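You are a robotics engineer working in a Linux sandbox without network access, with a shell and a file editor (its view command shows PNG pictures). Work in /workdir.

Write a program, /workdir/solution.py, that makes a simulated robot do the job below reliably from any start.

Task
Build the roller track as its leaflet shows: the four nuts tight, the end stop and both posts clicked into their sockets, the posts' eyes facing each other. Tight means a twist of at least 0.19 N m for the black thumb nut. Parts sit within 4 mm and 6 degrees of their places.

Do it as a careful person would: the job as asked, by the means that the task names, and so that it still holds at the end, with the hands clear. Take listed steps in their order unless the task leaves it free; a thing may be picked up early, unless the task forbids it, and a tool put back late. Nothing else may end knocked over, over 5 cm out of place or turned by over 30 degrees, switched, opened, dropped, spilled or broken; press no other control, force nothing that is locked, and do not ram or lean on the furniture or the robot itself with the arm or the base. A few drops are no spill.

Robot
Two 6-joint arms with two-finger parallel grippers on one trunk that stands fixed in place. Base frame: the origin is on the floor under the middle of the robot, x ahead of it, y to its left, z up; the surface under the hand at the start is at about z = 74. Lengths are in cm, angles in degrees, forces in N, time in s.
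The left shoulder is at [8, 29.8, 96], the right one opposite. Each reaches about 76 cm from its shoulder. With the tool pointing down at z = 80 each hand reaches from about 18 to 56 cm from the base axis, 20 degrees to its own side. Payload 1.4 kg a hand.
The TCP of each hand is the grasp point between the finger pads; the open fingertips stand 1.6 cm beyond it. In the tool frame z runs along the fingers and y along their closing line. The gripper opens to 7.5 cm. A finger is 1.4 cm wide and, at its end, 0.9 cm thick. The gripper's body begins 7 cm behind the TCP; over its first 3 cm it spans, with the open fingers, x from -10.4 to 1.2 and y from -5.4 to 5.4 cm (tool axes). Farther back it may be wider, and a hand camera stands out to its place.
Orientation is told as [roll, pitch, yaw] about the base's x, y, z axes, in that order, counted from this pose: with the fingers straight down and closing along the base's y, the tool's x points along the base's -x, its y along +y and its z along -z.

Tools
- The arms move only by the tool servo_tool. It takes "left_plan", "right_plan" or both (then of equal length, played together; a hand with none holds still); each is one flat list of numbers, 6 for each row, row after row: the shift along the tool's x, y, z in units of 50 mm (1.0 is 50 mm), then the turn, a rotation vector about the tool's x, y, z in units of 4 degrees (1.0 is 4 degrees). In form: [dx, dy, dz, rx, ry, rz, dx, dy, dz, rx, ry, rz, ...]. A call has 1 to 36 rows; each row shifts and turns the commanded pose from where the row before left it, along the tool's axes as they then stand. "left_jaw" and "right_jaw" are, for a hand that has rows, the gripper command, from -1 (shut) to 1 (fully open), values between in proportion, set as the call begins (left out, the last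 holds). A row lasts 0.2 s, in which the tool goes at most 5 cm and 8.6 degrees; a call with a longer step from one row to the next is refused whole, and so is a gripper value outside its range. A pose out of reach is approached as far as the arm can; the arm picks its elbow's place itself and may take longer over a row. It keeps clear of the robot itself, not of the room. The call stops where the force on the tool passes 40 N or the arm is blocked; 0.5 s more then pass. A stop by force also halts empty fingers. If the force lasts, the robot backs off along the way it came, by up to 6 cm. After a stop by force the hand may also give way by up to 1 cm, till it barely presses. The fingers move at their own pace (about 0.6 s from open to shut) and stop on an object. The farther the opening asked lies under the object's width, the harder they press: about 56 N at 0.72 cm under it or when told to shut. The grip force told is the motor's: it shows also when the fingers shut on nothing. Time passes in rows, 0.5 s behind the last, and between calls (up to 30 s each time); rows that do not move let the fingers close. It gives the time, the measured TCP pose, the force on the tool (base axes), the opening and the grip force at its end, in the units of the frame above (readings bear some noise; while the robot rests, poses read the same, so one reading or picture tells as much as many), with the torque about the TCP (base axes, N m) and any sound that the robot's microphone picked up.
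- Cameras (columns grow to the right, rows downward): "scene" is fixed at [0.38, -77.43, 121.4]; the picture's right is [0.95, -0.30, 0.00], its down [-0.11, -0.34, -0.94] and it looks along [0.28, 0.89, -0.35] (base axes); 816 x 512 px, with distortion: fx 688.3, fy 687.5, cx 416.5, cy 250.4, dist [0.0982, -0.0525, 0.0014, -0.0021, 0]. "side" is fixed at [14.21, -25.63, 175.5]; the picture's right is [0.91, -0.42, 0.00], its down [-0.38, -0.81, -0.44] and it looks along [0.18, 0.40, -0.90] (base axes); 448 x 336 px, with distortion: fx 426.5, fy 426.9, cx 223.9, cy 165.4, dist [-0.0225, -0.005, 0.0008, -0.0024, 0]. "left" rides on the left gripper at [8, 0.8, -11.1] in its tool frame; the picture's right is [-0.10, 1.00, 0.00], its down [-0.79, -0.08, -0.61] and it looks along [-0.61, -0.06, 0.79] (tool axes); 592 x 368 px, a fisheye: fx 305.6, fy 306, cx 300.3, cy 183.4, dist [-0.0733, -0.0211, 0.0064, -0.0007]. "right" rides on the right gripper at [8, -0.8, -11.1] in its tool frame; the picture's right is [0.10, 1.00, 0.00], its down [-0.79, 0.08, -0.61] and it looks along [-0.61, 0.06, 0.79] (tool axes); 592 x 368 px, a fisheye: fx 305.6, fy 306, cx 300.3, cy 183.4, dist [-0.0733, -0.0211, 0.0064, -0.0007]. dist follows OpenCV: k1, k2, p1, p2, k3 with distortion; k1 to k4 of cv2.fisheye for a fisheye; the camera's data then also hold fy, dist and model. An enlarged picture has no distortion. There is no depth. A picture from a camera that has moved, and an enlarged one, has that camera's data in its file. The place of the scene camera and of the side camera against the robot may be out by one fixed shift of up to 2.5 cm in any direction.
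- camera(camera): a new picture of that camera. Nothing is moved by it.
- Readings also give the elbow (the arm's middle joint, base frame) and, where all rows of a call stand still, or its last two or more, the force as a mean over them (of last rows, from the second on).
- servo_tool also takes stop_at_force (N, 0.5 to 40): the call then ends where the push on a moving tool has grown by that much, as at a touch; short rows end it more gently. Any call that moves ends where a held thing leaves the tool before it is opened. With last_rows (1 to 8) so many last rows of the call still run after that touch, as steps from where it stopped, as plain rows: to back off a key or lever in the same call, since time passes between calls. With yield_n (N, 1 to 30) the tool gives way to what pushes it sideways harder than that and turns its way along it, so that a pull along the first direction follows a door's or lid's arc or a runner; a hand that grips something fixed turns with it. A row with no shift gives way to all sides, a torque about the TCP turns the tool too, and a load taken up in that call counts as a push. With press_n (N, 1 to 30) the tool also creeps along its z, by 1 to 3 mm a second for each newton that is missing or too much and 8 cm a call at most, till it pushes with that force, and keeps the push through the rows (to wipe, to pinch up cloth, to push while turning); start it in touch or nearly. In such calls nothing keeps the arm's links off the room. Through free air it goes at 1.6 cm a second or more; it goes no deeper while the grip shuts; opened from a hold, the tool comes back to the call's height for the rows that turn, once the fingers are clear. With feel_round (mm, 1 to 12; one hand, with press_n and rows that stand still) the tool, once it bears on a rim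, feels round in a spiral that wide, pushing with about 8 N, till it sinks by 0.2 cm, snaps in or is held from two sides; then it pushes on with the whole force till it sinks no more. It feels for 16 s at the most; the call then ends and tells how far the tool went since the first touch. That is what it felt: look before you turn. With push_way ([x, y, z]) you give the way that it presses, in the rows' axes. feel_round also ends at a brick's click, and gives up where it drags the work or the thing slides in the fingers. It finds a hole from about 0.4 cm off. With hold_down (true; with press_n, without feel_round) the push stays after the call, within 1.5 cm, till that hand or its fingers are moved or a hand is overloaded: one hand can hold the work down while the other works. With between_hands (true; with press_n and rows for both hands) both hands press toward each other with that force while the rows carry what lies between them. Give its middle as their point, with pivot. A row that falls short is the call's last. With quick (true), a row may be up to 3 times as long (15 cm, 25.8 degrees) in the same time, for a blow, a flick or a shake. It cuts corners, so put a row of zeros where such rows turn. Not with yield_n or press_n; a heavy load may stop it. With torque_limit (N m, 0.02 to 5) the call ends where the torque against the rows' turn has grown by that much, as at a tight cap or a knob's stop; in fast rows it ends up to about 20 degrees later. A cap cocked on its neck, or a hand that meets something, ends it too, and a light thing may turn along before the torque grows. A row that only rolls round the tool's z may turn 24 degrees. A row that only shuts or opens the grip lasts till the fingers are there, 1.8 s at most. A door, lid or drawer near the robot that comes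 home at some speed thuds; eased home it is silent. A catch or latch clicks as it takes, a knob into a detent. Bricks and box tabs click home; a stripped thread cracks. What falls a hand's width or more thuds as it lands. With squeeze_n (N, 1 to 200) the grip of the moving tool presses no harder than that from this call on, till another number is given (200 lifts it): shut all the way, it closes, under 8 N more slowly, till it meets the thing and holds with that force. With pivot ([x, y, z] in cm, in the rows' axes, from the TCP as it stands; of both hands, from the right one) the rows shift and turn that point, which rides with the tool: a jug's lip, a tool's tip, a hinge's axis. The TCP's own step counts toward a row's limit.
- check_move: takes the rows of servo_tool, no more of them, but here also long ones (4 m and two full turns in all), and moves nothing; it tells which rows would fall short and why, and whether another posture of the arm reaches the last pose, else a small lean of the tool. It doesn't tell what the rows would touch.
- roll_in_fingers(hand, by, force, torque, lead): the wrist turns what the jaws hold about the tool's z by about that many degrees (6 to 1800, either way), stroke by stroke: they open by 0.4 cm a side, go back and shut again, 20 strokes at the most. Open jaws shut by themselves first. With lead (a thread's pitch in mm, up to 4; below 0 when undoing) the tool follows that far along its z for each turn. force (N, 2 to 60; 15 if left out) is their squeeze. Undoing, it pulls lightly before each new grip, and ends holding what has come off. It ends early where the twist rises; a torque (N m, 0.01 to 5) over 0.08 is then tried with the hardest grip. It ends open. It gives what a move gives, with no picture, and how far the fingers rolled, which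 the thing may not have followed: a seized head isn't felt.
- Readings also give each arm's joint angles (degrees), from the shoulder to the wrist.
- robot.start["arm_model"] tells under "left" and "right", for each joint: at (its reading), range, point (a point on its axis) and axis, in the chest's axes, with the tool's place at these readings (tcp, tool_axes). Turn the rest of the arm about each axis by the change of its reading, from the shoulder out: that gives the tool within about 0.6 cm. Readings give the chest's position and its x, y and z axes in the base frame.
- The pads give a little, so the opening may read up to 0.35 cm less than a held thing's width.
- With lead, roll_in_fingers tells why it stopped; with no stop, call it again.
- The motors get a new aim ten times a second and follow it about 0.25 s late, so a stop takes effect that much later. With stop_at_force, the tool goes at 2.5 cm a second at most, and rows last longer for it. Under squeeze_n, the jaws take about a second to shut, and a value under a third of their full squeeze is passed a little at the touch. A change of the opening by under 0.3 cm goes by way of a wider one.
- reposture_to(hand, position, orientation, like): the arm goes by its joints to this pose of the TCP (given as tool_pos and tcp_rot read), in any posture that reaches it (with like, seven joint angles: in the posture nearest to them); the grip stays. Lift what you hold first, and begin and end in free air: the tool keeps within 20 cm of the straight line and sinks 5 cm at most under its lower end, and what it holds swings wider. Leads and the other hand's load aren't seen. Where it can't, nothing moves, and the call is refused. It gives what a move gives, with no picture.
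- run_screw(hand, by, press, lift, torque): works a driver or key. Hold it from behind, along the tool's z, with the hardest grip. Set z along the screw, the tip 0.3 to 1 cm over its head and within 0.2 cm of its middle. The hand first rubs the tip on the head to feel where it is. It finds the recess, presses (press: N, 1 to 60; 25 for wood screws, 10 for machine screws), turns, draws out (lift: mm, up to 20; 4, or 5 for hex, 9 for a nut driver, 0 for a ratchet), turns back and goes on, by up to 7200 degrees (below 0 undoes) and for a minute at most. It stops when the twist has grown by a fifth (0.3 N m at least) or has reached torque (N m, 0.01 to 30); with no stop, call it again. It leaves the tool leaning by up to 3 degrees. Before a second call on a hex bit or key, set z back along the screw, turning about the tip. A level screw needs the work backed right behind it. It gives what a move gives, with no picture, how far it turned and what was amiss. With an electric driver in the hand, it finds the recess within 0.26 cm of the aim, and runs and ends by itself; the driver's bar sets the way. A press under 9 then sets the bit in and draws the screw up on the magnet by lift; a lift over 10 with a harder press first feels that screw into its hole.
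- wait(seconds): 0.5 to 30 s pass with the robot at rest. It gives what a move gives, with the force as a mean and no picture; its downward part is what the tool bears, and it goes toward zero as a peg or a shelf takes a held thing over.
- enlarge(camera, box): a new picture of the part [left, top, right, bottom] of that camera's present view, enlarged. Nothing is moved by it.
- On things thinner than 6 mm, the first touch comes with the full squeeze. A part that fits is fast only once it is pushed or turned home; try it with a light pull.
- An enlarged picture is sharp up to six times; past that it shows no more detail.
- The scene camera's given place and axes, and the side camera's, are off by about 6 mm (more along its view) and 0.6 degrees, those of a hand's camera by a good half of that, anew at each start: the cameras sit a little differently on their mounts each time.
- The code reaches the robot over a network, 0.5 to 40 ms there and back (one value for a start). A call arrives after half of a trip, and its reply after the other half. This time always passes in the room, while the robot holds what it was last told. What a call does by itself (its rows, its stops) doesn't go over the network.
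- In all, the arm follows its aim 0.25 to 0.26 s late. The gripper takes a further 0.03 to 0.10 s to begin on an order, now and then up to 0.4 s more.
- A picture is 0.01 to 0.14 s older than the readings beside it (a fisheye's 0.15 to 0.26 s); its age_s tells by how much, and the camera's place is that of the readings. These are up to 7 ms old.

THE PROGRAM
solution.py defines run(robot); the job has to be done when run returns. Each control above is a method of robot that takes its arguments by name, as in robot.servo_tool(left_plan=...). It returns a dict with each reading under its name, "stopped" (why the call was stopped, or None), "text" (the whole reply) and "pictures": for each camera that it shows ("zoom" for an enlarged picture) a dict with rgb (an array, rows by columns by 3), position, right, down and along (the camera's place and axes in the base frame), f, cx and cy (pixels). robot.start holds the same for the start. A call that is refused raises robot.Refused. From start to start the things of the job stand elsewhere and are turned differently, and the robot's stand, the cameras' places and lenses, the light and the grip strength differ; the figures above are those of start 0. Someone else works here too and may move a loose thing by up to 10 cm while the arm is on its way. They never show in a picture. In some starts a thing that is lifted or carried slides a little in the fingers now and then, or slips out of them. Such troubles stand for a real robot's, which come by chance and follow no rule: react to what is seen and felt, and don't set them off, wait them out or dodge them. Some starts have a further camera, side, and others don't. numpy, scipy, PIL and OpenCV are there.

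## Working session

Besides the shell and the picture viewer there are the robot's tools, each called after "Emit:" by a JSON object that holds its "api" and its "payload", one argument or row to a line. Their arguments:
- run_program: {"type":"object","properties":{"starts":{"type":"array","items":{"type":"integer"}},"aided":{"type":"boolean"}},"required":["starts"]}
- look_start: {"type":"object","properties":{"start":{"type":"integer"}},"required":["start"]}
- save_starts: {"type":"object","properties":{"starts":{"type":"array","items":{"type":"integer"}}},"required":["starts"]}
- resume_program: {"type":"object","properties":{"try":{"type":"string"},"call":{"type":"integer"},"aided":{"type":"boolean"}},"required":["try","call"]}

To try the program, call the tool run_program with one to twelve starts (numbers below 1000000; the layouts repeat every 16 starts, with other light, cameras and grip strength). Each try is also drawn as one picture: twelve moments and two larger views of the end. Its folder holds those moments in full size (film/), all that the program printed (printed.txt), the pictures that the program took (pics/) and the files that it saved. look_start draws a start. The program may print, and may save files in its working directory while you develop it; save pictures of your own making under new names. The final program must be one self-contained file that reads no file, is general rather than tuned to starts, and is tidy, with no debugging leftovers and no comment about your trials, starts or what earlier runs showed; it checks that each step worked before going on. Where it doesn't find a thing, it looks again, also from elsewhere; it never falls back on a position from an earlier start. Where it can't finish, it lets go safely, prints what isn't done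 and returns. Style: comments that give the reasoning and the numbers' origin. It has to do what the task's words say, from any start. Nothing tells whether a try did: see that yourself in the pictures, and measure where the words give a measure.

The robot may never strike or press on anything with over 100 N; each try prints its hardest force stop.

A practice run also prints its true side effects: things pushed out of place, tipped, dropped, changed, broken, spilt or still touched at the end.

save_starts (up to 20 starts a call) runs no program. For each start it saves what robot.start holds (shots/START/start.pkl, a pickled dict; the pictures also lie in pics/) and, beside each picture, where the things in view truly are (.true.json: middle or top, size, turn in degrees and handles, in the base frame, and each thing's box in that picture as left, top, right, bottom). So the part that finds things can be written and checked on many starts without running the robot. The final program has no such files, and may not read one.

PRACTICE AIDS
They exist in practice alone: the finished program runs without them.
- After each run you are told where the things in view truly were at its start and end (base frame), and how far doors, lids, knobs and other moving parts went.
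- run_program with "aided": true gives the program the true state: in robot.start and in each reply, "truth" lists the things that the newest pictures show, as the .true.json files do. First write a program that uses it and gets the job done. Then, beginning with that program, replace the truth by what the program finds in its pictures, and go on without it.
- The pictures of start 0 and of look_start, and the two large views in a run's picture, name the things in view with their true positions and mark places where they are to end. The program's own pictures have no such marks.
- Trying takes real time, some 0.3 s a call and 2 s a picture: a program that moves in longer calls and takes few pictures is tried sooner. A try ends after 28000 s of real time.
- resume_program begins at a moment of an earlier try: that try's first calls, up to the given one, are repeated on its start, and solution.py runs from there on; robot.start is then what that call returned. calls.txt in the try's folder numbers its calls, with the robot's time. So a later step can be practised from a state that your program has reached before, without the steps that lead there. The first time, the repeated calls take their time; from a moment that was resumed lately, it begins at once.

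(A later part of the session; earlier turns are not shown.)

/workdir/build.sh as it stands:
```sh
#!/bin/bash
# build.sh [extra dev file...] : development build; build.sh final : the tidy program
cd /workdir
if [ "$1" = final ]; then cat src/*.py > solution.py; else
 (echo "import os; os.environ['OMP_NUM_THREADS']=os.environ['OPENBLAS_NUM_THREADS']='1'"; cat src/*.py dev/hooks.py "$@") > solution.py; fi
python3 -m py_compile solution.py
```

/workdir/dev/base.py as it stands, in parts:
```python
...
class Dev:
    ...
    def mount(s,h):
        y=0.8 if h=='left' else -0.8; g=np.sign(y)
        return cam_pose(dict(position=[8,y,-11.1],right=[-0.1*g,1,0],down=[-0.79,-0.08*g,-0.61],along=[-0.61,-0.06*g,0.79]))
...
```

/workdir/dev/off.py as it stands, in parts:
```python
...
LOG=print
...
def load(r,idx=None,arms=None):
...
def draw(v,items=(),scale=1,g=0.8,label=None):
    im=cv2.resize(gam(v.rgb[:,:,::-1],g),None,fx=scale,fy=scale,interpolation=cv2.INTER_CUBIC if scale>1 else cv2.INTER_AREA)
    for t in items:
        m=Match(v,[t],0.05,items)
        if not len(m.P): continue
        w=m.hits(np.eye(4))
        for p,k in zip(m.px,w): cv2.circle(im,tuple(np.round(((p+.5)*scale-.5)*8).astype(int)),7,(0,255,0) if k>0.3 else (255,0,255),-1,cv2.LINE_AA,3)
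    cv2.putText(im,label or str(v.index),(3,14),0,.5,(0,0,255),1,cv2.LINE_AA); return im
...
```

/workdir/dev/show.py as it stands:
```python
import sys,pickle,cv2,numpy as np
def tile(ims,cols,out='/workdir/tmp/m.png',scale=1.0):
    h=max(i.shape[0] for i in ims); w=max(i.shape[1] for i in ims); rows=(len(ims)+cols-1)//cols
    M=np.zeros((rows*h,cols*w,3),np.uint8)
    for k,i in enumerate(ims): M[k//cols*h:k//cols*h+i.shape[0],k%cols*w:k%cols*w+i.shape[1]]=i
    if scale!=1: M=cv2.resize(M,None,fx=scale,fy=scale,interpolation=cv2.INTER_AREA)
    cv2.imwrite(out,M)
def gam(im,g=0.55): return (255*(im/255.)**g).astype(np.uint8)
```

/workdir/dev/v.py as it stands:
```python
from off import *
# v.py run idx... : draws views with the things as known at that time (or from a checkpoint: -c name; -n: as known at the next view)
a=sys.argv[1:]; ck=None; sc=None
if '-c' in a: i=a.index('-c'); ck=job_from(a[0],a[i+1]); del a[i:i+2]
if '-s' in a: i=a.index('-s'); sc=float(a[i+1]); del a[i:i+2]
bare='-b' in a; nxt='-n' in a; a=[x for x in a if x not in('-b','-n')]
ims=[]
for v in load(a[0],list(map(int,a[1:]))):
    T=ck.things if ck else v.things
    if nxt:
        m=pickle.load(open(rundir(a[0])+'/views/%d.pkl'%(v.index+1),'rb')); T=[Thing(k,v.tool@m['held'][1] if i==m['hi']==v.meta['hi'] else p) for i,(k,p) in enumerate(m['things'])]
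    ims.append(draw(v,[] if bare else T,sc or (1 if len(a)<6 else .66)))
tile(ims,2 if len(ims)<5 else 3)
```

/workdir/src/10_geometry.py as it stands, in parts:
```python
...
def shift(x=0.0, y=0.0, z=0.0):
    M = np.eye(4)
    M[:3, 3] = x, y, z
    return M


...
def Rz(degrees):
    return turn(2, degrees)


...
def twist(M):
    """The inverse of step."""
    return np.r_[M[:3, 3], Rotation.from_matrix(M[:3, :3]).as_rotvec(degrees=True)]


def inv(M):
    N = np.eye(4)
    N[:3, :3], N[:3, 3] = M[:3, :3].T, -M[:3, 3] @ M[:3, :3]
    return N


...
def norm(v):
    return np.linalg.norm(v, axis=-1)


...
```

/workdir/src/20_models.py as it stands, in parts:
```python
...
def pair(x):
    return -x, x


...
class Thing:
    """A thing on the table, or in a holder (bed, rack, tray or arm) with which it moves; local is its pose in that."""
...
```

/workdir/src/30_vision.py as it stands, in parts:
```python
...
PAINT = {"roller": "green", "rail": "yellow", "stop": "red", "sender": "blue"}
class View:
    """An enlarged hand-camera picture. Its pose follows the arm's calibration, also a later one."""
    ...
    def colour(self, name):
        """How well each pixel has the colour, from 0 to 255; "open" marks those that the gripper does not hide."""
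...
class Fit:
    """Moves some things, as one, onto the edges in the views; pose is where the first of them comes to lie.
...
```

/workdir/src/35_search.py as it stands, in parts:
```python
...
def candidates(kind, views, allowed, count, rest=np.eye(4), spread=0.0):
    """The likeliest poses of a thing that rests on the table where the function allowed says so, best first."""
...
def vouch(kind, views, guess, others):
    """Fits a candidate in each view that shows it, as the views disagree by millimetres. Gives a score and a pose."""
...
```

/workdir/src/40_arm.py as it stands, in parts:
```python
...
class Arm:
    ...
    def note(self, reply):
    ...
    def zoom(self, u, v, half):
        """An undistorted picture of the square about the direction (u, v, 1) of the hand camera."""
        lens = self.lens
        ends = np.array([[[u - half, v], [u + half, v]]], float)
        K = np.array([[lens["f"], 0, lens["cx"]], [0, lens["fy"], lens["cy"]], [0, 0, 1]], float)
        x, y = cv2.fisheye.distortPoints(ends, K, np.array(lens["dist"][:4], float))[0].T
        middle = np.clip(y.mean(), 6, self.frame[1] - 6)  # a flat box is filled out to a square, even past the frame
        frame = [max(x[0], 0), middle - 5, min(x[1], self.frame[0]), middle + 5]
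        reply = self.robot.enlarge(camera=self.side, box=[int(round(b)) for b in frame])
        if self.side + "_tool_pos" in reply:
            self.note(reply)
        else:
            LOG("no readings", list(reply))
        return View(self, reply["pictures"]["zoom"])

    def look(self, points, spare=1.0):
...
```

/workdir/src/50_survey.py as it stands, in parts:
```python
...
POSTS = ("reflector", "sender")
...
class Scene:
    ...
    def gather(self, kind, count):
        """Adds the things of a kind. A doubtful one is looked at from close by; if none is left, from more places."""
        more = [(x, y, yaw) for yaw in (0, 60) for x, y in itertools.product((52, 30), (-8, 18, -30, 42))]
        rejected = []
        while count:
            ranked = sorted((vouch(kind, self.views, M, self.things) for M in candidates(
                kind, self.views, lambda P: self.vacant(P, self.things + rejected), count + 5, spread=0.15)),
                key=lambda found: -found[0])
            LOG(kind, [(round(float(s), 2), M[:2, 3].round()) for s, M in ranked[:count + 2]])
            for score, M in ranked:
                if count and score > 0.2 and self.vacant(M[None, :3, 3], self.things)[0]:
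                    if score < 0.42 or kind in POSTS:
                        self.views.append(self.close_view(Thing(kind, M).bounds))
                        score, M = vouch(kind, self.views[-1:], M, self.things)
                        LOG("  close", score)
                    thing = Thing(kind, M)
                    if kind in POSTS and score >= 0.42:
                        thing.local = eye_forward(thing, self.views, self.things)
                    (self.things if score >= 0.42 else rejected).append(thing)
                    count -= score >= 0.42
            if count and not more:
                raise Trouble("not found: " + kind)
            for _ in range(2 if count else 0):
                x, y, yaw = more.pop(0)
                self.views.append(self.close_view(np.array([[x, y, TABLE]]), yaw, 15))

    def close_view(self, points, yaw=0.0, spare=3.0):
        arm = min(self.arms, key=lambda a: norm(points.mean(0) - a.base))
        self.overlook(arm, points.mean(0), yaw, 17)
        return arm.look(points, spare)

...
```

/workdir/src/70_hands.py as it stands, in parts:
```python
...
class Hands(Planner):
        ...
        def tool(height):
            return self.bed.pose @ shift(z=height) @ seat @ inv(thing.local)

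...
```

```bash
cd /workdir; cut -c1-260 runs/013_start16/log.txt
```

```text
[5.4 v-1] no readings ['stopped', 'text', '1.13 times; it has an f, cx and cy of its own', 'pictures']
[7.3 v0] no readings ['stopped', 'text', '2.42 times; it has an f, cx and cy of its own', 'pictures']
[9.1 v1] no readings ['stopped', 'text', '2.42 times; it has an f, cx and cy of its own', 'pictures']
[9.1 v2] calib [-0.    0.01  0.21  4.82  0.95 -0.2  -0.    0.    0.08] [ 0. -0. -0.  0. -0. -0. -0.  0.  0.] res [0.4 0.4 0.5]
[14.4 v2] no readings ['stopped', 'text', '1.13 times; it has an f, cx and cy of its own', 'pictures']
[14.4 v3] calib [ 0.   -0.01  0.02  4.9   1.01 -3.89 -0.    0.    0.07] [-0.  0.  0. -0. -0. -0. -0.  0. -0.] res [0.6 0.3 1.1 1.3]
[18.0 v3] no readings ['stopped', 'text', '1.13 times; it has an f, cx and cy of its own', 'pictures']
[18.0 v4] calib [-0.   -0.06 -0.01  5.15  1.   -3.94  0.    0.    0.05] [-0. -0. -0. -0.  0.  0.  0. -0. -0.] res [1.  0.4 1.5 1.1 1.7]
[21.2 v4] no readings ['stopped', 'text', '1.13 times; it has an f, cx and cy of its own', 'pictures']
[21.2 v5] calib [-0.   -0.24 -0.19  5.62  0.85 -4.08  0.   -0.    0.03] [-0.  0.  0.  0.  0.  0. -0.  0. -0.] res [1.4 0.5 1.7 1.2 1.6 1.3 1. ]
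[25.9 v5] no readings ['stopped', 'text', '1.26 times; it has an f, cx and cy of its own', 'pictures']
[25.9 v6] calib [-0.   -0.22 -0.5   5.83  0.99 -3.87 -0.   -0.    0.06] [ 0.  0. -0. -0.  0.  0.  0.  0. -0.] res [1.3 0.3 1.3 1.2 1.9 1.9 1.4 1.6 0.5 1.8]
[32.9 v6] no readings ['stopped', 'text', '1.25 times; it has an f, cx and cy of its own', 'pictures']
[32.9 v7] calib [-0.   -0.17 -0.59  5.86  0.91 -3.88 -0.   -0.    0.06] [0. 0. 0. 0. 0. 0. 0. 0. 0.] res [1.2 0.4 1.4 1.2 2.  2.  1.5 1.5 0.5 1.8 1.5 1.2]
[41.0 v7] no readings ['stopped', 'text', '1.13 times; it has an f, cx and cy of its own', 'pictures']
[42.8 v8] no readings ['stopped', 'text', '2.42 times; it has an f, cx and cy of its own', 'pictures']
[44.6 v9] no readings ['stopped', 'text', '2.42 times; it has an f, cx and cy of its own', 'pictures']
[44.6 v10] calib [ 0.18 -0.21 -0.58  5.88  0.95 -3.82  0.06  0.11  0.06] [ 0.07 -0.37 -0.2   0.52 -1.65 -0.48 -0.06 -0.11 -0.18] res [1.2 0.5 1.4 1.1 2.1 2.  1.5 1.4 0.5 1.7 1.6 1.2 3. ]
[49.7 v10] no readings ['stopped', 'text', '1.13 times; it has an f, cx and cy of its own', 'pictures']
[53.0 v11] no readings ['stopped', 'text', '1.13 times; it has an f, cx and cy of its own', 'pictures']
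[55.6 v12] no readings ['stopped', 'text', '1.13 times; it has an f, cx and cy of its own', 'pictures']
[59.5 v13] no readings ['stopped', 'text', '1.26 times; it has an f, cx and cy of its own', 'pictures']
[59.5 v14] calib [ 0.16 -0.21 -0.59  5.89  0.95 -3.83  0.07  0.14  0.06] [ 0.12 -0.44 -0.16  0.43 -1.63 -0.56 -0.07 -0.14 -0.26] res [1.2 0.6 1.4 1.2 2.1 2.  1.5 1.4 0.6 1.7 1.6 1.2 2.7 1.1]
[67.0 v14] no readings ['stopped', 'text', '1.26 times; it has an f, cx and cy of its own', 'pictures']
[67.0 v15] calib [ 0.12 -0.2  -0.58  5.87  0.95 -3.84  0.09  0.14  0.06] [ 0.24 -0.56 -0.22  0.56 -1.74 -0.91 -0.09 -0.14 -0.3 ] res [1.2 0.5 1.3 1.2 2.1 2.  1.5 1.5 0.5 1.7 1.6 1.2 2.7 1.  1.7 1.6]
[67.0 v15] leaflet [0.63, 0.63, 0.63]
[67.0 v15] rail [(0.88, array([57.,  5.])), (0.41, array([50., -7.])), (0.38, array([57.,  7.])), (0.37, array([57.,  2.]))]
[82.8 v15] no readings ['stopped', 'text', '1.96 times; it has an f, cx and cy of its own', 'pictures']
[82.8 v16]   close 0.71
[82.8 v16] stop [(0.59, array([46., -8.]))]
[82.8 v16] sender [(0.5, array([45.,  6.])), (0.11, array([47.,  7.])), (0.11, array([45.,  5.]))]
[94.7 v16] no readings ['stopped', 'text', '3.40 times; it has an f, cx and cy of its own', 'pictures']
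[94.7 v17]   close 0.41
[104.2 v17] no readings ['stopped', 'text', '1.87 times; it has an f, cx and cy of its own', 'pictures']
[113.2 v18] no readings ['stopped', 'text', '1.66 times; it has an f, cx and cy of its own', 'pictures']
[113.2 v19] sender [(0.13, array([45.,  7.])), (0.09, array([44.,  5.])), (0.08, array([47.,  4.]))]
[122.8 v19] no readings ['stopped', 'text', '1.76 times; it has an f, cx and cy of its own', 'pictures']
[130.2 v20] no readings ['stopped', 'text', '1.50 times; it has an f, cx and cy of its own', 'pictures']
[130.2 v21] sender [(0.13, array([45.,  7.])), (0.09, array([44.,  5.])), (0.08, array([47.,  4.]))]
[139.7 v21] no readings ['stopped', 'text', '1.62 times; it has an f, cx and cy of its own', 'pictures']
[147.7 v22] no readings ['stopped', 'text', '1.58 times; it has an f, cx and cy of its own', 'pictures']
[147.7 v23] sender [(0.14, array([45.,  7.])), (0.09, array([44.,  5.])), (0.08, array([47.,  4.]))]
[155.9 v23] no readings ['stopped', 'text', '1.64 times; it has an f, cx and cy of its own', 'pictures']
[161.5 v24] no readings ['stopped', 'text', '1.58 times; it has an f, cx and cy of its own', 'pictures']
[161.5 v25] sender [(0.14, array([45.,  7.])), (0.09, array([44.,  5.])), (0.08, array([47.,  4.]))]
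[170.8 v25] no readings ['stopped', 'text', '1.72 times; it has an f, cx and cy of its own', 'pictures']
[180.2 v26] no readings ['stopped', 'text', '1.59 times; it has an f, cx and cy of its own', 'pictures']
[180.2 v27] sender [(0.15, array([45.,  7.])), (0.08, array([44.,  5.]))]
[190.2 v27] no readings ['stopped', 'text', '1.66 times; it has an f, cx and cy of its own', 'pictures']
[198.5 v28] no readings ['stopped', 'text', '1.54 times; it has an f, cx and cy of its own', 'pictures']
[198.5 v29] sender [(0.15, array([45.,  7.])), (0.08, array([44.,  5.]))]
[209.1 v29] no readings ['stopped', 'text', '1.62 times; it has an f, cx and cy of its own', 'pictures']
[218.1 v30] no readings ['stopped', 'text', '1.59 times; it has an f, cx and cy of its own', 'pictures']
[218.1 v31] sender [(0.15, array([45.,  7.])), (0.08, array([44.,  5.]))]
[227.4 v31] no readings ['stopped', 'text', '1.62 times; it has an f, cx and cy of its own', 'pictures']
[235.2 v32] no readings ['stopped', 'text', '1.57 times; it has an f, cx and cy of its own', 'pictures']
[235.2 v33] sender [(0.15, array([45.,  7.])), (0.08, array([44.,  5.]))]
[235.2 v33] Traceback (most recent call last):
  File "solution.py", line 1420, in run
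    else: job=Hands(robot); job.survey(); COMPARE(job); CHECK(job,'survey')
                            ~~~~~~~~~~^^
  File "solution.py", line 1060, in survey
    self.gather(kind, count)
    ~~~~~~~~~~~^^^^^^^^^^^^^
  File "solution.py", line 1097, in gather
    raise Trouble("not found: " + kind)
<run_path>.Trouble: not found: sender
```

```bash
cd /workdir/dev; python3 - <<'E'
def sub(f,a,b,n=1):
    s=open(f).read(); assert a in s,(f,a); open(f,'w').write(s.replace(a,b) if n==0 else s.replace(a,b,n))
sub('/workdir/src/40_arm.py','''        reply = self.robot.enlarge(camera=self.side, box=[int(round(b)) for b in frame])
        if self.side + "_tool_pos" in reply:
            self.note(reply)
        else:
            LOG("no readings", list(reply))
        return View(self, reply["pictures"]["zoom"])
''','''        return View(self, self.robot.enlarge(camera=self.side, box=[int(round(b)) for b in frame])["pictures"]["zoom"])
''')
E
cat > d19.py <<'E'
from off import *
ims=[]
for i,kind,p in((17,'sender',(45.4,6,102)),(16,'rail',(50,-5.5,-90)),(3,'rail',(50,-5.5,-90))):
    v=load('013',[i])[0]; v.arm.white=load('013',[17])[0].arm.white
    s,M=vouch(kind,[v],shift(p[0],p[1],74)@Rz(p[2]),v.things); t=Thing(kind,M)
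    f=Fit([t],[v],(.4,.4,.05,.2,.2,15),(.3,.12),v.things); P=dict(PAINT); PAINT.clear(); g=Fit([t],[v],(.4,.4,.05,.2,.2,15),(.3,.12),v.things); PAINT.update(P)
    print(kind,s,f.score,g.score,f.count,M[:3,3],v.white)
    ims+= [draw(v,[t],.66),cv2.resize(cv2.cvtColor(v.colour(PAINT[kind]),8),None,fx=.66,fy=.66)]
tile(ims[::2]+ims[1::2],3)
E
python3 d19.py
```

```text
sender 0.5900793917403426 0.6208009184595973 0.7470914114811809 301 [45.89  5.52 74.06] [191.81 196.05 197.56]
rail 0.6545706174399369 0.7839410807359831 0.9073455149410988 341 [49.94 -5.74 73.98] [191.81 196.05 197.56]
rail 0.0018556540598169292 0.07966095944508493 0.19649611448286133 158 [50.03 -5.37 74.  ] [191.81 196.05 197.56]
```

View /workdir/tmp/m.png

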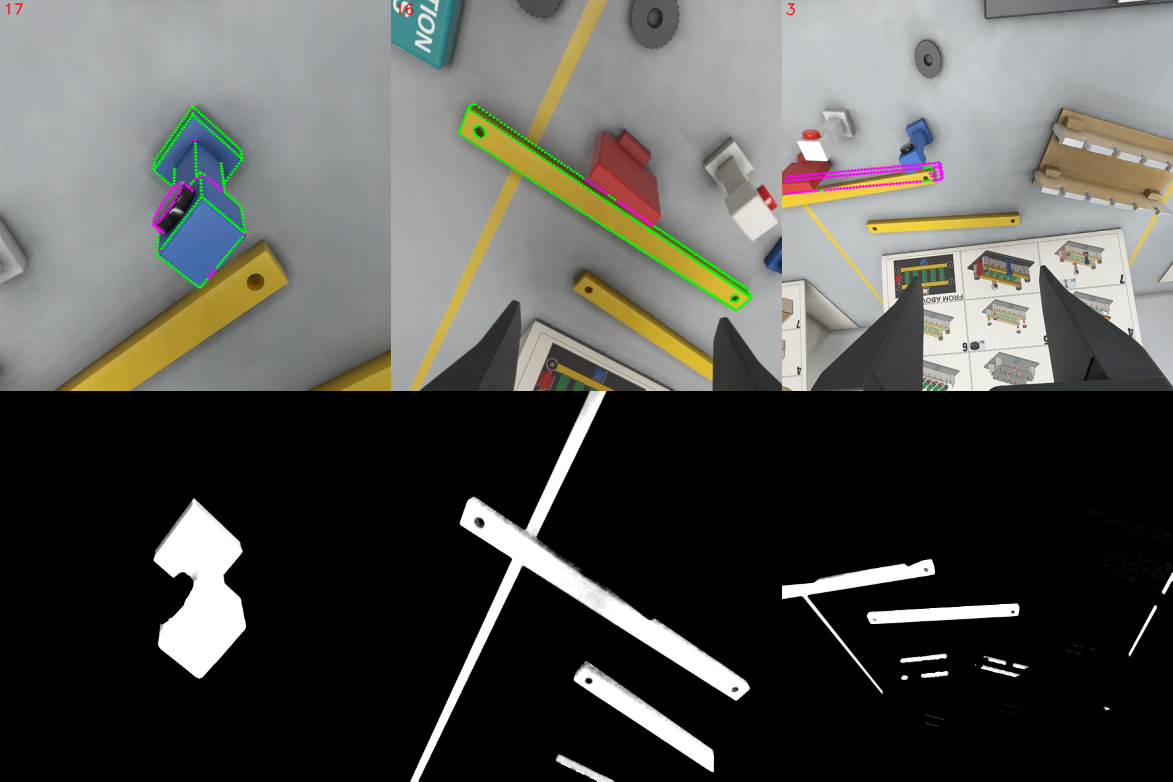

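```bash
cd /workdir; python3 - <<'E'
def sub(f,a,b,n=1):
    s=open(f).read(); assert a in s,(f,a); open(f,'w').write(s.replace(a,b) if n==0 else s.replace(a,b,n))
f='src/50_survey.py'
sub(f,'''                        self.views.append(self.close_view(Thing(kind, M).bounds))
                        score, M = vouch(kind, self.views[-1:], M, self.things)
                        LOG("  close", score)
''','''                        score, M = self.look_closer(kind, M)
''')
sub(f,'''    def close_view(self''','''    def look_closer(self, kind, guess):
        """Scores a candidate afresh in a close view, in which it may lie a centimetre from where it was expected."""
        self.views.append(self.close_view(Thing(kind, guess).bounds))
        poses = [guess] + candidates(kind, self.views[-1:], lambda P: norm(P - guess[:3, 3]) < 2.5, 1)
        turns = (0, 90, 180, 270) if kind in POSTS else (0,)
        found = [vouch(kind, self.views[-1:], M @ Rz(a), self.things) for M in poses for a in turns]
        LOG("  close", np.array([s for s, _ in found]))
        return max(found, key=lambda pair: pair[0])

    def close_view(self''')
sub(f,'0.42','0.4',0)
E
./build.sh dev/e5.py
```

```text
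(no output)
```

Emit:
{"api": "run_program", "payload": {
  "starts": [16]
}}

```text
start 16: the program ran to its end; ended at 239 s after 117 calls; force stops 0; side effects: track roller0 is still touched; picture: runs/014_start16/film.png
truly, at the start (base frame, cm): track bed middle [31.3, 27.6, 77.9], turned -95.0 degrees; notched side plate middle [50.4, 30.6, 77.1], turned -111.0 degrees; guide rail middle [50.0, -5.5, 74.6], turned -90.0 degrees; notched side plate middle [55.3, 28.8, 77.1], turned -111.0 degrees; guide rail middle [57.3, 5.8, 74.6], turned -96.0 degrees; track roller middle [29.3, 6.4, 76.0], turned -90.0 degrees; track roller middle [29.3, 2.8, 76.0], turned -90.0 degrees; track roller middle [29.3, -0.8, 76.0], turned -90.0 degrees; track roller middle [29.3, -4.4, 76.0], turned -90.0 degrees; track roller middle [29.3, -8.0, 76.0], turned -90.0 degrees; black thumb nut middle [39.8, 8.9, 74.7], turned 82.0 degrees; black thumb nut middle [39.9, -10.7, 74.7], turned -100.0 degrees; black thumb nut middle [21.8, -5.5, 74.7], turned -131.0 degrees; black thumb nut middle [42.1, -16.2, 74.7], turned -91.0 degrees; light sender middle [45.4, 6.0, 78.2], turned 102.0 degrees; reflector post middle [43.0, -2.4, 78.2], turned -102.0 degrees
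truly, at the end (base frame, cm): track bed middle [31.3, 27.6, 77.9], turned -95.0 degrees; notched side plate middle [34.9, 27.4, 77.3], turned 85.0 degrees; guide rail middle [50.0, -5.5, 74.6], turned -90.0 degrees; notched side plate middle [27.7, 27.9, 77.3], turned 85.0 degrees; guide rail middle [57.3, 5.8, 74.6], turned -96.0 degrees; track roller middle [31.7, 34.9, 79.5], turned -105.0 degrees; track roller middle [29.4, 2.9, 76.0], turned -90.0 degrees; track roller middle [29.3, -0.7, 76.0], turned -90.0 degrees; track roller middle [29.3, -4.3, 76.0], turned -90.0 degrees; track roller middle [29.3, -7.9, 76.0], turned -90.0 degrees; black thumb nut middle [39.8, 8.9, 74.7], turned 82.0 degrees; black thumb nut middle [39.9, -10.7, 74.7], turned -100.0 degrees; black thumb nut middle [21.8, -5.5, 74.7], turned -131.0 degrees; black thumb nut middle [42.1, -16.2, 74.7], turned -91.0 degrees; light sender middle [45.4, 6.0, 78.2], turned 102.0 degrees; reflector post middle [43.0, -2.4, 78.2], turned -102.0 degrees
```

```bash
cd /workdir; grep -v calib runs/014_start16/log.txt | cut -c1-200 | head -150
```

```text
[67.6 v15] leaflet [0.64, 0.47, 0.63]
[67.6 v15] rail [(0.88, array([58.,  5.])), (0.44, array([50., -6.])), (0.39, array([57.,  1.])), (0.39, array([58.,  9.]))]
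[67.6 v15] stop [(0.57, array([46., -8.]))]
[67.6 v15] sender [(0.5, array([45.,  6.])), (0.11, array([47.,  7.])), (0.11, array([45.,  5.]))]
[95.1 v16]   close [0.42 0.58 0.42 0.56 0.41 0.58 0.43 0.57]
[95.1 v16] eye sender [ 485. -353. -162. -787.]
[95.1 v16] nut [(0.71, array([40.,  8.])), (0.64, array([ 40., -11.])), (0.57, array([22., -6.])), (0.55, array([ 42., -17.])), (0.19, array([41., 52.])), (0.15, array([49., 56.]))]
[95.1 v16] reflector [(0.6, array([43., -3.])), (0.31, array([48., 54.])), (0.3, array([22., 14.]))]
[114.8 v17]   close [0.7  0.47 0.63 0.49 0.7  0.46 0.63 0.49]
[114.8 v17] eye reflector [1954. -905. -134. -390.]
[114.8 v17] vs truth  bed 0.4 rac 21.7 pla 0.5 pla 0.4 rol 0.5 rol 0.5 rol 0.5 rol 0.5 rol 0.5 rai 0.5 rai 0.4 sen 0.8 (2) nut 0.5 nut 0.4 nut 0.5 nut 0.4 ref 0.4 (179)
[114.8 v17] CHECK survey cpu 42
[114.8 v17] PLAN plate left 0.00 [0. 0. 0. 0. 0. 0.] [ 0.   0.   3.9  0.  -0.   0. ] 0.26
[125.1 v18] locate rack [ 0.35  0.01  0.01 -0.09 -0.59  0.3 ] 0.83 722
[125.1 v18] locate plate [ 0.01  0.   -0.01 -0.02 -0.05  0.05] 0.82 271
[127.4 v19] locate plate [-0.12 -0.08  0.   -0.04 -0.09 -0.16] 0.74 350
[130.4 v19] down [-0.09 -0.06 -0.09  0.    0.04  0.03] [0.1 0.4 1.4]
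[130.4 v19] down [-0.09 -0.06 -0.09  0.    0.04  0.03] [0.1 0.4 1.4]
[132.3 v19] shut 0.58 56.20 [-0.09 -0.04 -0.07 -0.04  0.02  0.04]
[133.9 v20] grip [-0.1  -0.06  0.38 -0.05 -2.8  -0.13] 0.76 253
[141.4 v21] locate bed [ 0.02  0.11 -0.09 -0.29  0.06 -0.04] 0.80 725
[141.4 v21] grip [ 0.12  0.09  0.09 -0.07 -0.16 -0.  ] 0.75 269
[143.8 v21]   off 0.14 [ 0.13 -0.03  0.22 -0.05 -0.19  0.14]
[145.2 v21]   off 0.12 [-0.05 -0.09  0.35 -0.1  -0.21  0.14]
[146.5 v21]   off 0.07 [ 0.02  0.05  0.43 -0.13 -0.35 -0.09]
[146.5 v22] locate bed [-0.01  0.02  0.05 -0.06 -0.02  0.06] 0.80 792
[146.5 v22] grip [ 0.09  0.09  0.1  -0.02 -0.02  0.02] 0.77 271
[146.5 v22]   off 0.07 [ 0.06  0.02  0.37 -0.12 -0.18 -0.18]
[148.1 v22] peck 0.11 [ 0.06  0.04 -0.33 -0.18 -0.17 -0.25] [-0.4  0.   0.3]
[148.1 v23] locate bed [ 0.01  0.06 -0.01  0.03  0.04  0.  ] 0.77 772
[148.1 v23] grip [0.08 0.12 0.08 0.   0.03 0.04] 0.77 265
[148.1 v23] seen 0.09 [ 0.06  0.02 -0.3  -0.23 -0.16 -0.27] -0.28
[150.6 v23] down 0.08 [-0.03  0.05 -0.14 -0.15 -0.11 -0.19] [-0.7  0.   5.3]  [7.35, -31.19, 122.54]
left joints allow a turn about the tool's z of: [30.0, -210.0]
chest position: [-0.02, 0.01, 96.0]
chest axes: [[1.0, 0.0, 0.0001], [0.0, 1.0, 0.0001], [-0.0001, -0.0001, 1.0]]
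[150.6 v24] locate bed [-0.01  0.05 -0.09 -0.05 -0.06  0.01] 0.72 632
[150.6 v24] grip [ 0.1   0.1   0.07  0.02 -0.07  0.  ] 0.84 212
[150.6 v24] seen 0.06 [-0.04 -0.02 -0.04 -0.12 -0.15 -0.16]
[154.1 v25] locate bed [-0.01 -0.12  0.06 -0.02 -0.03  0.01] 0.77 1097
[154.1 v25] locate plate [-0.03 -0.02 -0.02 -0.01 -0.03  0.06] 0.88 257
[154.1 v25] placed 0.04 [-0.03 -0.02 -0.02 -0.01 -0.03  0.06]
[154.1 v25] CHECK plate0 cpu 45
[154.1 v25] PLAN plate left 0.00 [0. 0. 0. 0. 0. 0.] [ 0.   0.   3.9  0.  -0.   0. ] 0.25
[161.3 v26] locate rack [-0.14 -0.31  0.18 -0.07 -0.05 -0.25] 0.81 645
[161.3 v26] locate plate [ 0.01  0.   -0.01 -0.02 -0.05  0.06] 0.80 282
[163.5 v27] locate plate [ 0.04  0.06 -0.1  -0.06 -0.07 -0.08] 0.86 326
[167.9 v27] down [-0.07 -0.07 -0.29  0.41 -0.25 -0.25] [-0.5 -0.7  0.4]
[169.2 v27] down [-0.05 -0.01 -0.03  0.32 -0.22  0.01] [-0.5  0.7  0.5]
[171.2 v27] shut 0.56 55.60 [-0.04  0.03  0.03  0.27 -0.19  0.11]
[172.7 v28] grip [-0.17 -0.04  0.34  0.05 -2.02 -0.21] 0.74 244
[180.3 v29] locate bed [ 0.01 -0.07 -0.06 -0.13  0.06 -0.05] 0.81 913
[180.3 v29] grip [ 0.06  0.1   0.05 -0.06  0.21 -0.19] 0.74 266
[183.0 v29]   off 0.09 [ 0.02 -0.08  0.37 -0.13 -0.15 -0.  ]
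[183.0 v30] locate bed [ 0.02  0.08  0.04  0.13 -0.05 -0.02] 0.83 937
[183.0 v30] grip [ 0.06  0.12  0.05  0.03  0.38 -0.09] 0.74 267
[183.0 v30]   off 0.15 [ 0.   -0.14  0.34 -0.34  0.08 -0.09]
[184.6 v30]   off 0.09 [-0.03 -0.07  0.34 -0.28 -0.03 -0.07]
[185.9 v30] peck 0.05 [-0.02  0.03 -0.44  0.04 -0.1  -0.08] [ 0.1 -0.7 -0.4]
[185.9 v31] locate bed [ 0.02 -0.01 -0.03  0.03 -0.08 -0.04] 0.81 949
[185.9 v31] grip [ 0.07  0.08  0.05  0.1   0.28 -0.  ] 0.75 261
[185.9 v31] seen 0.04 [-0.03 -0.   -0.41 -0.06 -0.12 -0.12] -0.39
[188.5 v31] down 0.04 [ 0.01  0.03 -0.13 -0.27 -0.07 -0.07] [-0.5  0.1 11.6]  [7.46, -31.13, 122.55]
left joints allow a turn about the tool's z of: [40.0, -210.0]
chest position: [-0.02, -0.0, 96.0]
chest axes: [[1.0, 0.0, 0.0001], [0.0, 1.0, 0.0001], [-0.0001, -0.0001, 1.0]]
[188.5 v32] locate bed [ 0.01  0.07 -0.14 -0.03  0.    0.05] 0.80 787
[188.5 v32] grip [0.04 0.09 0.06 0.03 0.21 0.03] 0.85 213
[188.5 v32] seen 0.06 [ 0.03 -0.03  0.   -0.17 -0.14 -0.15]
[192.0 v33] locate bed [-0.05 -0.09  0.14 -0.04  0.14  0.02] 0.81 1215
[192.0 v33] locate plate [ 0.03  0.   -0.   -0.01 -0.03  0.08] 0.90 256
[192.0 v33] placed 0.03 [ 0.03  0.    0.   -0.01 -0.03  0.08]
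[192.0 v33] CHECK plate1 cpu 48
[192.0 v33] PLAN roller left 3.66 [ 0.  0.  0. -5. -0.  0.] [ -0.    1.    0.7  -0.   -0.  -90. ] 2.47
[199.9 v34] locate tray [-0.28 -0.14 -0.08 -0.15  0.37  0.06] 0.69 825
[199.9 v34] locate roller [ 0.02  0.02  0.02 -0.05  0.   -0.09] 0.61 197
[202.8 v35] locate roller [-0.06  0.19  0.15 -0.32  0.02 -0.03] 0.51 262
[207.2 v35] down [ 0.21  0.15 -0.13 -0.04  0.16  0.14] [ 0.  -0.1  0. ]
[208.5 v35] down [-0.08 -0.06 -0.02  0.12 -0.02  0.03] [-1.5  1.6  0.1]
[210.5 v35] shut 1.86 56.30 [-0.11 -0.09 -0.02  0.14 -0.04  0.03]
[212.0 v36] grip [-0.26 -0.01  0.32  0.01  0.2   0.08] 0.46 195
[216.8 v37] locate bed [-0.13 -0.01  0.01  0.28  0.29 -0.32] 0.85 708
[216.8 v37] grip [-0.26 -0.    0.39  0.01  1.28  0.2 ] 0.46 161
[219.4 v37]   off 0.37 [0.36 0.06 0.38 0.02 0.25 0.04]
[220.8 v37]   off 0.38 [ 0.35  0.05  0.28  0.33 -0.13 -0.29]
[222.1 v37]   off 0.41 [ 0.36 -0.11  0.36  0.1  -0.24 -0.38]
[223.5 v37]   off 0.46 [ 0.45 -0.05  0.33  0.16 -0.17 -0.17]
[224.8 v37]   off 0.38 [ 0.34 -0.08  0.33  0.1   0.03 -0.31]
[226.2 v37]   off 0.35 [ 0.31  0.08  0.26  0.27  0.06 -0.39]
[227.5 v38] locate bed [-0.06  0.08  0.03  0.01  0.06  0.09] 0.86 643
[227.5 v38] grip [-0.26 -0.01  0.37 -0.01  1.36  0.06] 0.48 168
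[227.5 v38]   off 0.27 [ 0.26  0.08  0.36 -0.    0.04 -0.02]
[229.2 v38]   off 0.40 [ 0.38 -0.01  0.29  0.    0.13  0.32]
[230.5 v38]   off 0.35 [ 0.33 -0.04  0.3  -0.04  0.13  0.29]
[231.9 v38]   off 0.37 [ 0.34 -0.08  0.34 -0.07  0.12  0.36]
[233.2 v38]   off 0.33 [0.31 0.05 0.29 0.11 0.16 0.31]
[234.6 v38]   off 0.34 [ 0.32  0.04  0.36 -0.08  0.14  0.31]
[237.3 v38] peck 0.35 [ 0.21  0.25 -0.33  0.56 -0.06 -0.31] [ 0.3 -0.1  3.4]
[237.3 v39] locate bed [ 0.01 -0.02 -0.04  0.01  0.01 -0.01] 0.86 608
[237.3 v39] grip [-0.22  0.    0.32 -0.01  1.7   0.12] 0.48 165
[237.3 v39] seen 0.39 [ 0.24  0.28 -0.24  0.91 -0.06 -0.35] -0.18
[239.3 v39] down 0.75 [ 0.21  0.68  0.56  1.85 -0.67 -1.09] [ 2.4 -4.8 34. ] 7.46, -31.13, 122.55]
left joints allow a turn about the tool's z of: [110.0, -130.0]
chest position: [-0.04, -0.04, 96.0]
chest axes: [[1.0, 0.0, 0.0003], [0.0, 1.0, 0.0005], [-0.0003, -0.0005, 1.0]]
[239.3 v40] locate bed [ 0.07 -0.02 -0.3  -0.16 -0.34  0.38] 0.36 596
[239.3 v40] Traceback (most recent call last):
  File "solution.py", line 1434, in run
    job.insert(plan,s)
    ~~~~~~~~~~^^^^^^^^
  File "solution.py", line 1367, in insert
    look()
    ~~~~^^
  File "solution.py", line 1330, in look
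    raise Trouble("the bed does not show where it was")
<run_path>.Trouble: the bed does not show where it was
```

```bash
cd /workdir/dev; python3 v.py 014 20 35 36 38 39 -n -s 0.66; cp ../tmp/m.png ../tmp/m1.png; python3 v.py 014 36 38 39 40 -b
```

```text
(no output)
```

View /workdir/tmp/m1.png

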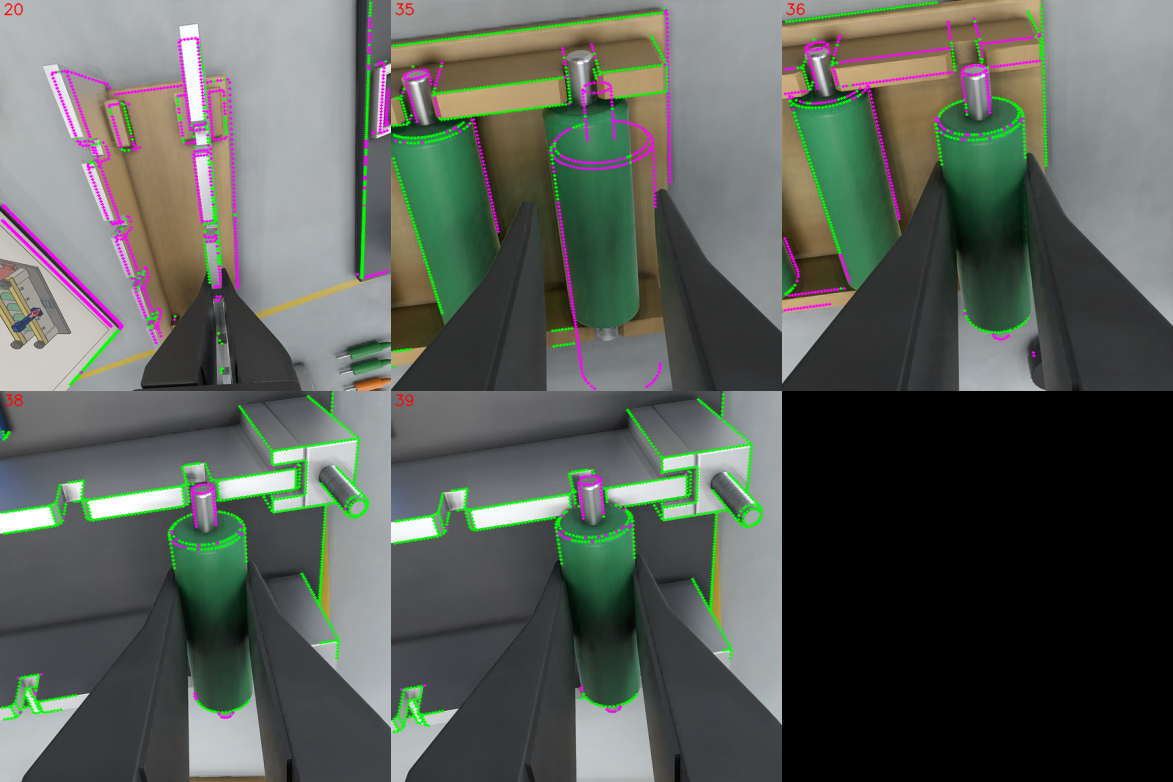

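View /workdir/tmp/m.png

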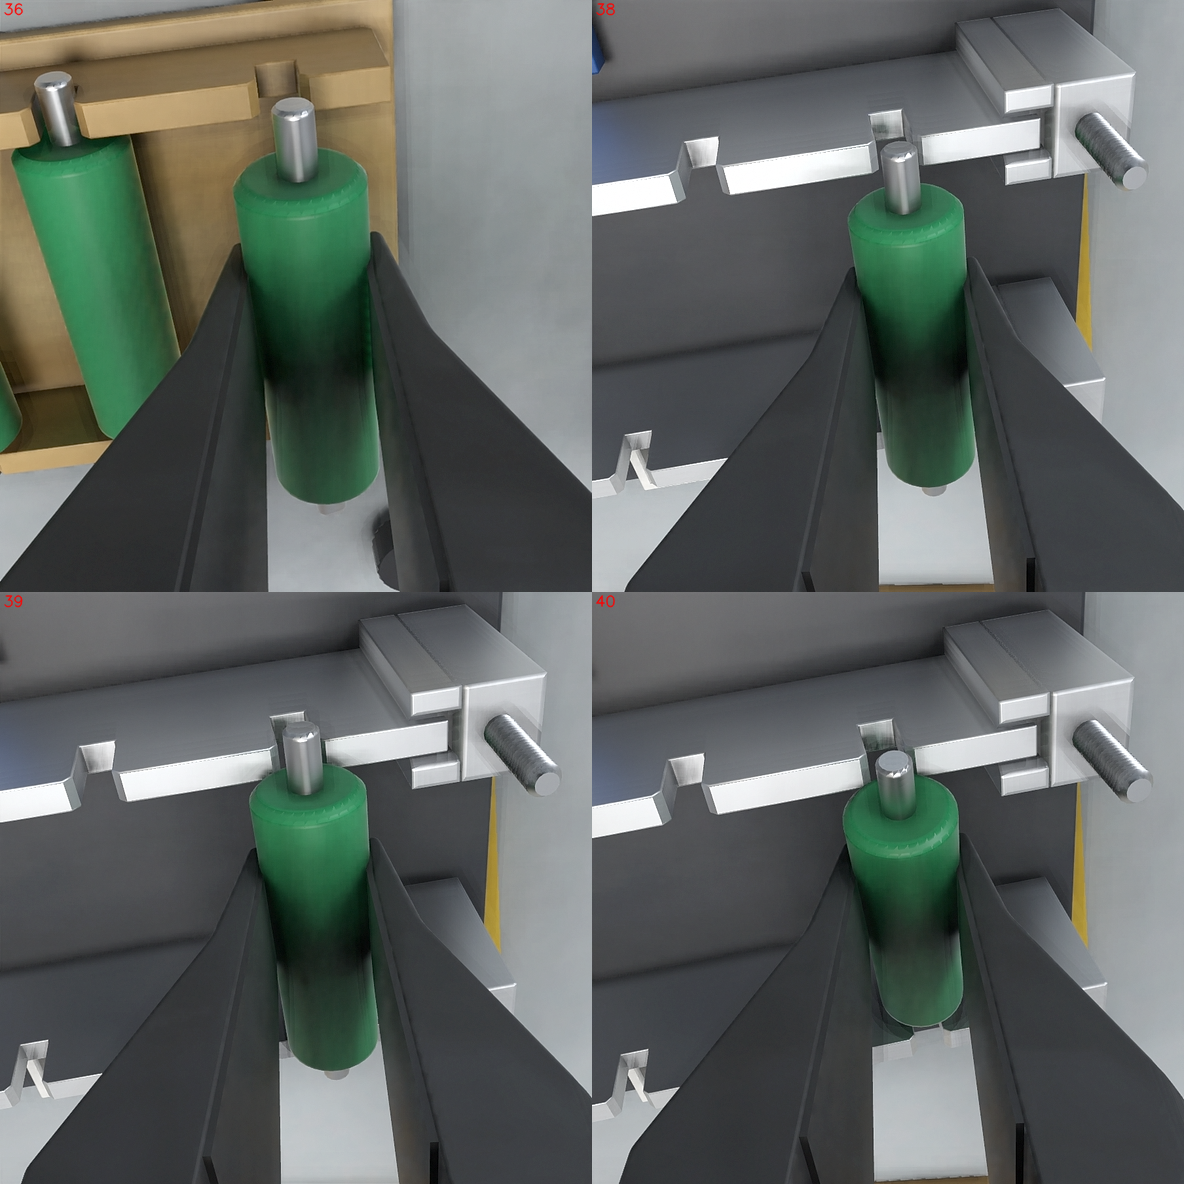

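```bash
cd /workdir/dev; python3 - <<'E'
import json,glob
seen=set()
for f in sorted(glob.glob('/workdir/shots/0/pics/*.true.json')):
    d=json.load(open(f))
    for t in (d if isinstance(d,list) else d.get('things',d)):
        n=t.get('name') or t.get('thing')
        if n not in seen: seen.add(n); print(t)
E
cat > d20.py <<'E'
from off import *
for i in (34,35,36,37,38,39):
    v=load('014',[i])[0]; print(i,v.tool[:3,3],v.width,v.f,v.size)
v=load('014',[36])[0]; print(twist(inv(v.arm.told_mount)@v.arm.mount), v.arm.mount[:3,3])
a=load('014',[35])[0]; b=load('014',[36])[0]
tile([cv2.resize(gam(b.rgb[60:260,190:410,::-1],.8),None,fx=2.6,fy=2.6,interpolation=cv2.INTER_CUBIC),cv2.resize(gam(b.rgb[360:560,210:430,::-1],.8),None,fx=2.6,fy=2.6,interpolation=cv2.INTER_CUBIC)],2)
E
python3 d20.py
```

```text
{'name': 'track bed', 'centre': [31.3, 27.6, 77.9], 'size': [25.0, 16.0, 7.8], 'yaw': -95.0, 'tilt': 0, 'foot_top_z': [74.0, 81.8], 'box': [175, 21, 422, 158]}
{'name': 'notched side plate', 'centre': [50.4, 30.7, 77.1], 'size': [19.8, 0.6, 4.6], 'yaw': -111.0, 'tilt': 0, 'foot_top_z': [74.8, 79.4], 'box': [273, 200, 390, 242]}
{'name': 'guide rail', 'centre': [50.0, -5.5, 74.6], 'size': [23.6, 1.6, 1.2], 'yaw': -90.0, 'tilt': 0, 'foot_top_z': [74.0, 75.2], 'box': [89, 221, 156, 246]}
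{'name': 'track roller', 'centre': [29.3, 6.5, 76.0], 'size': [2.0, 2.0, 8.4], 'yaw': -90.0, 'tilt': 90, 'foot_top_z': [74.8, 77.1], 'box': [117, 78, 154, 145]}
{'name': 'black thumb nut', 'centre': [39.8, 8.9, 74.7], 'size': [2.5, 2.5, 1.4], 'yaw': 82.0, 'tilt': 0, 'foot_top_z': [74.0, 75.4], 'box': [168, 164, 186, 182]}
{'name': 'light sender', 'centre': [45.4, 6.0, 78.2], 'size': [2.2, 2.3, 8.4], 'yaw': 102.0, 'tilt': 0, 'foot_top_z': [74.0, 82.4], 'box': [165, 197, 180, 214]}
{'name': 'reflector post', 'centre': [43.0, -2.4, 78.2], 'size': [2.2, 2.3, 8.4], 'yaw': -102.0, 'tilt': 0, 'foot_top_z': [74.0, 82.4], 'box': [102, 193, 139, 240]}
34 [28.2   5.54 82.1 ] 2.65 799.3 [592 592]
35 [28.3   5.58 79.01] 2.65 959.1 [592 592]
36 [28.34  5.75 79.13] 1.86 861.2 [592 592]
37 [30.81 34.33 83.16] 1.86 728.4 [592 592]
38 [30.85 34.4  81.87] 1.86 743.1 [592 592]
39 [30.64 34.48 81.23] 1.86 751.2 [592 592]
[-0.18  0.08  0.41 -0.42  0.18 -0.04] [  7.66   0.53 -10.83]
```

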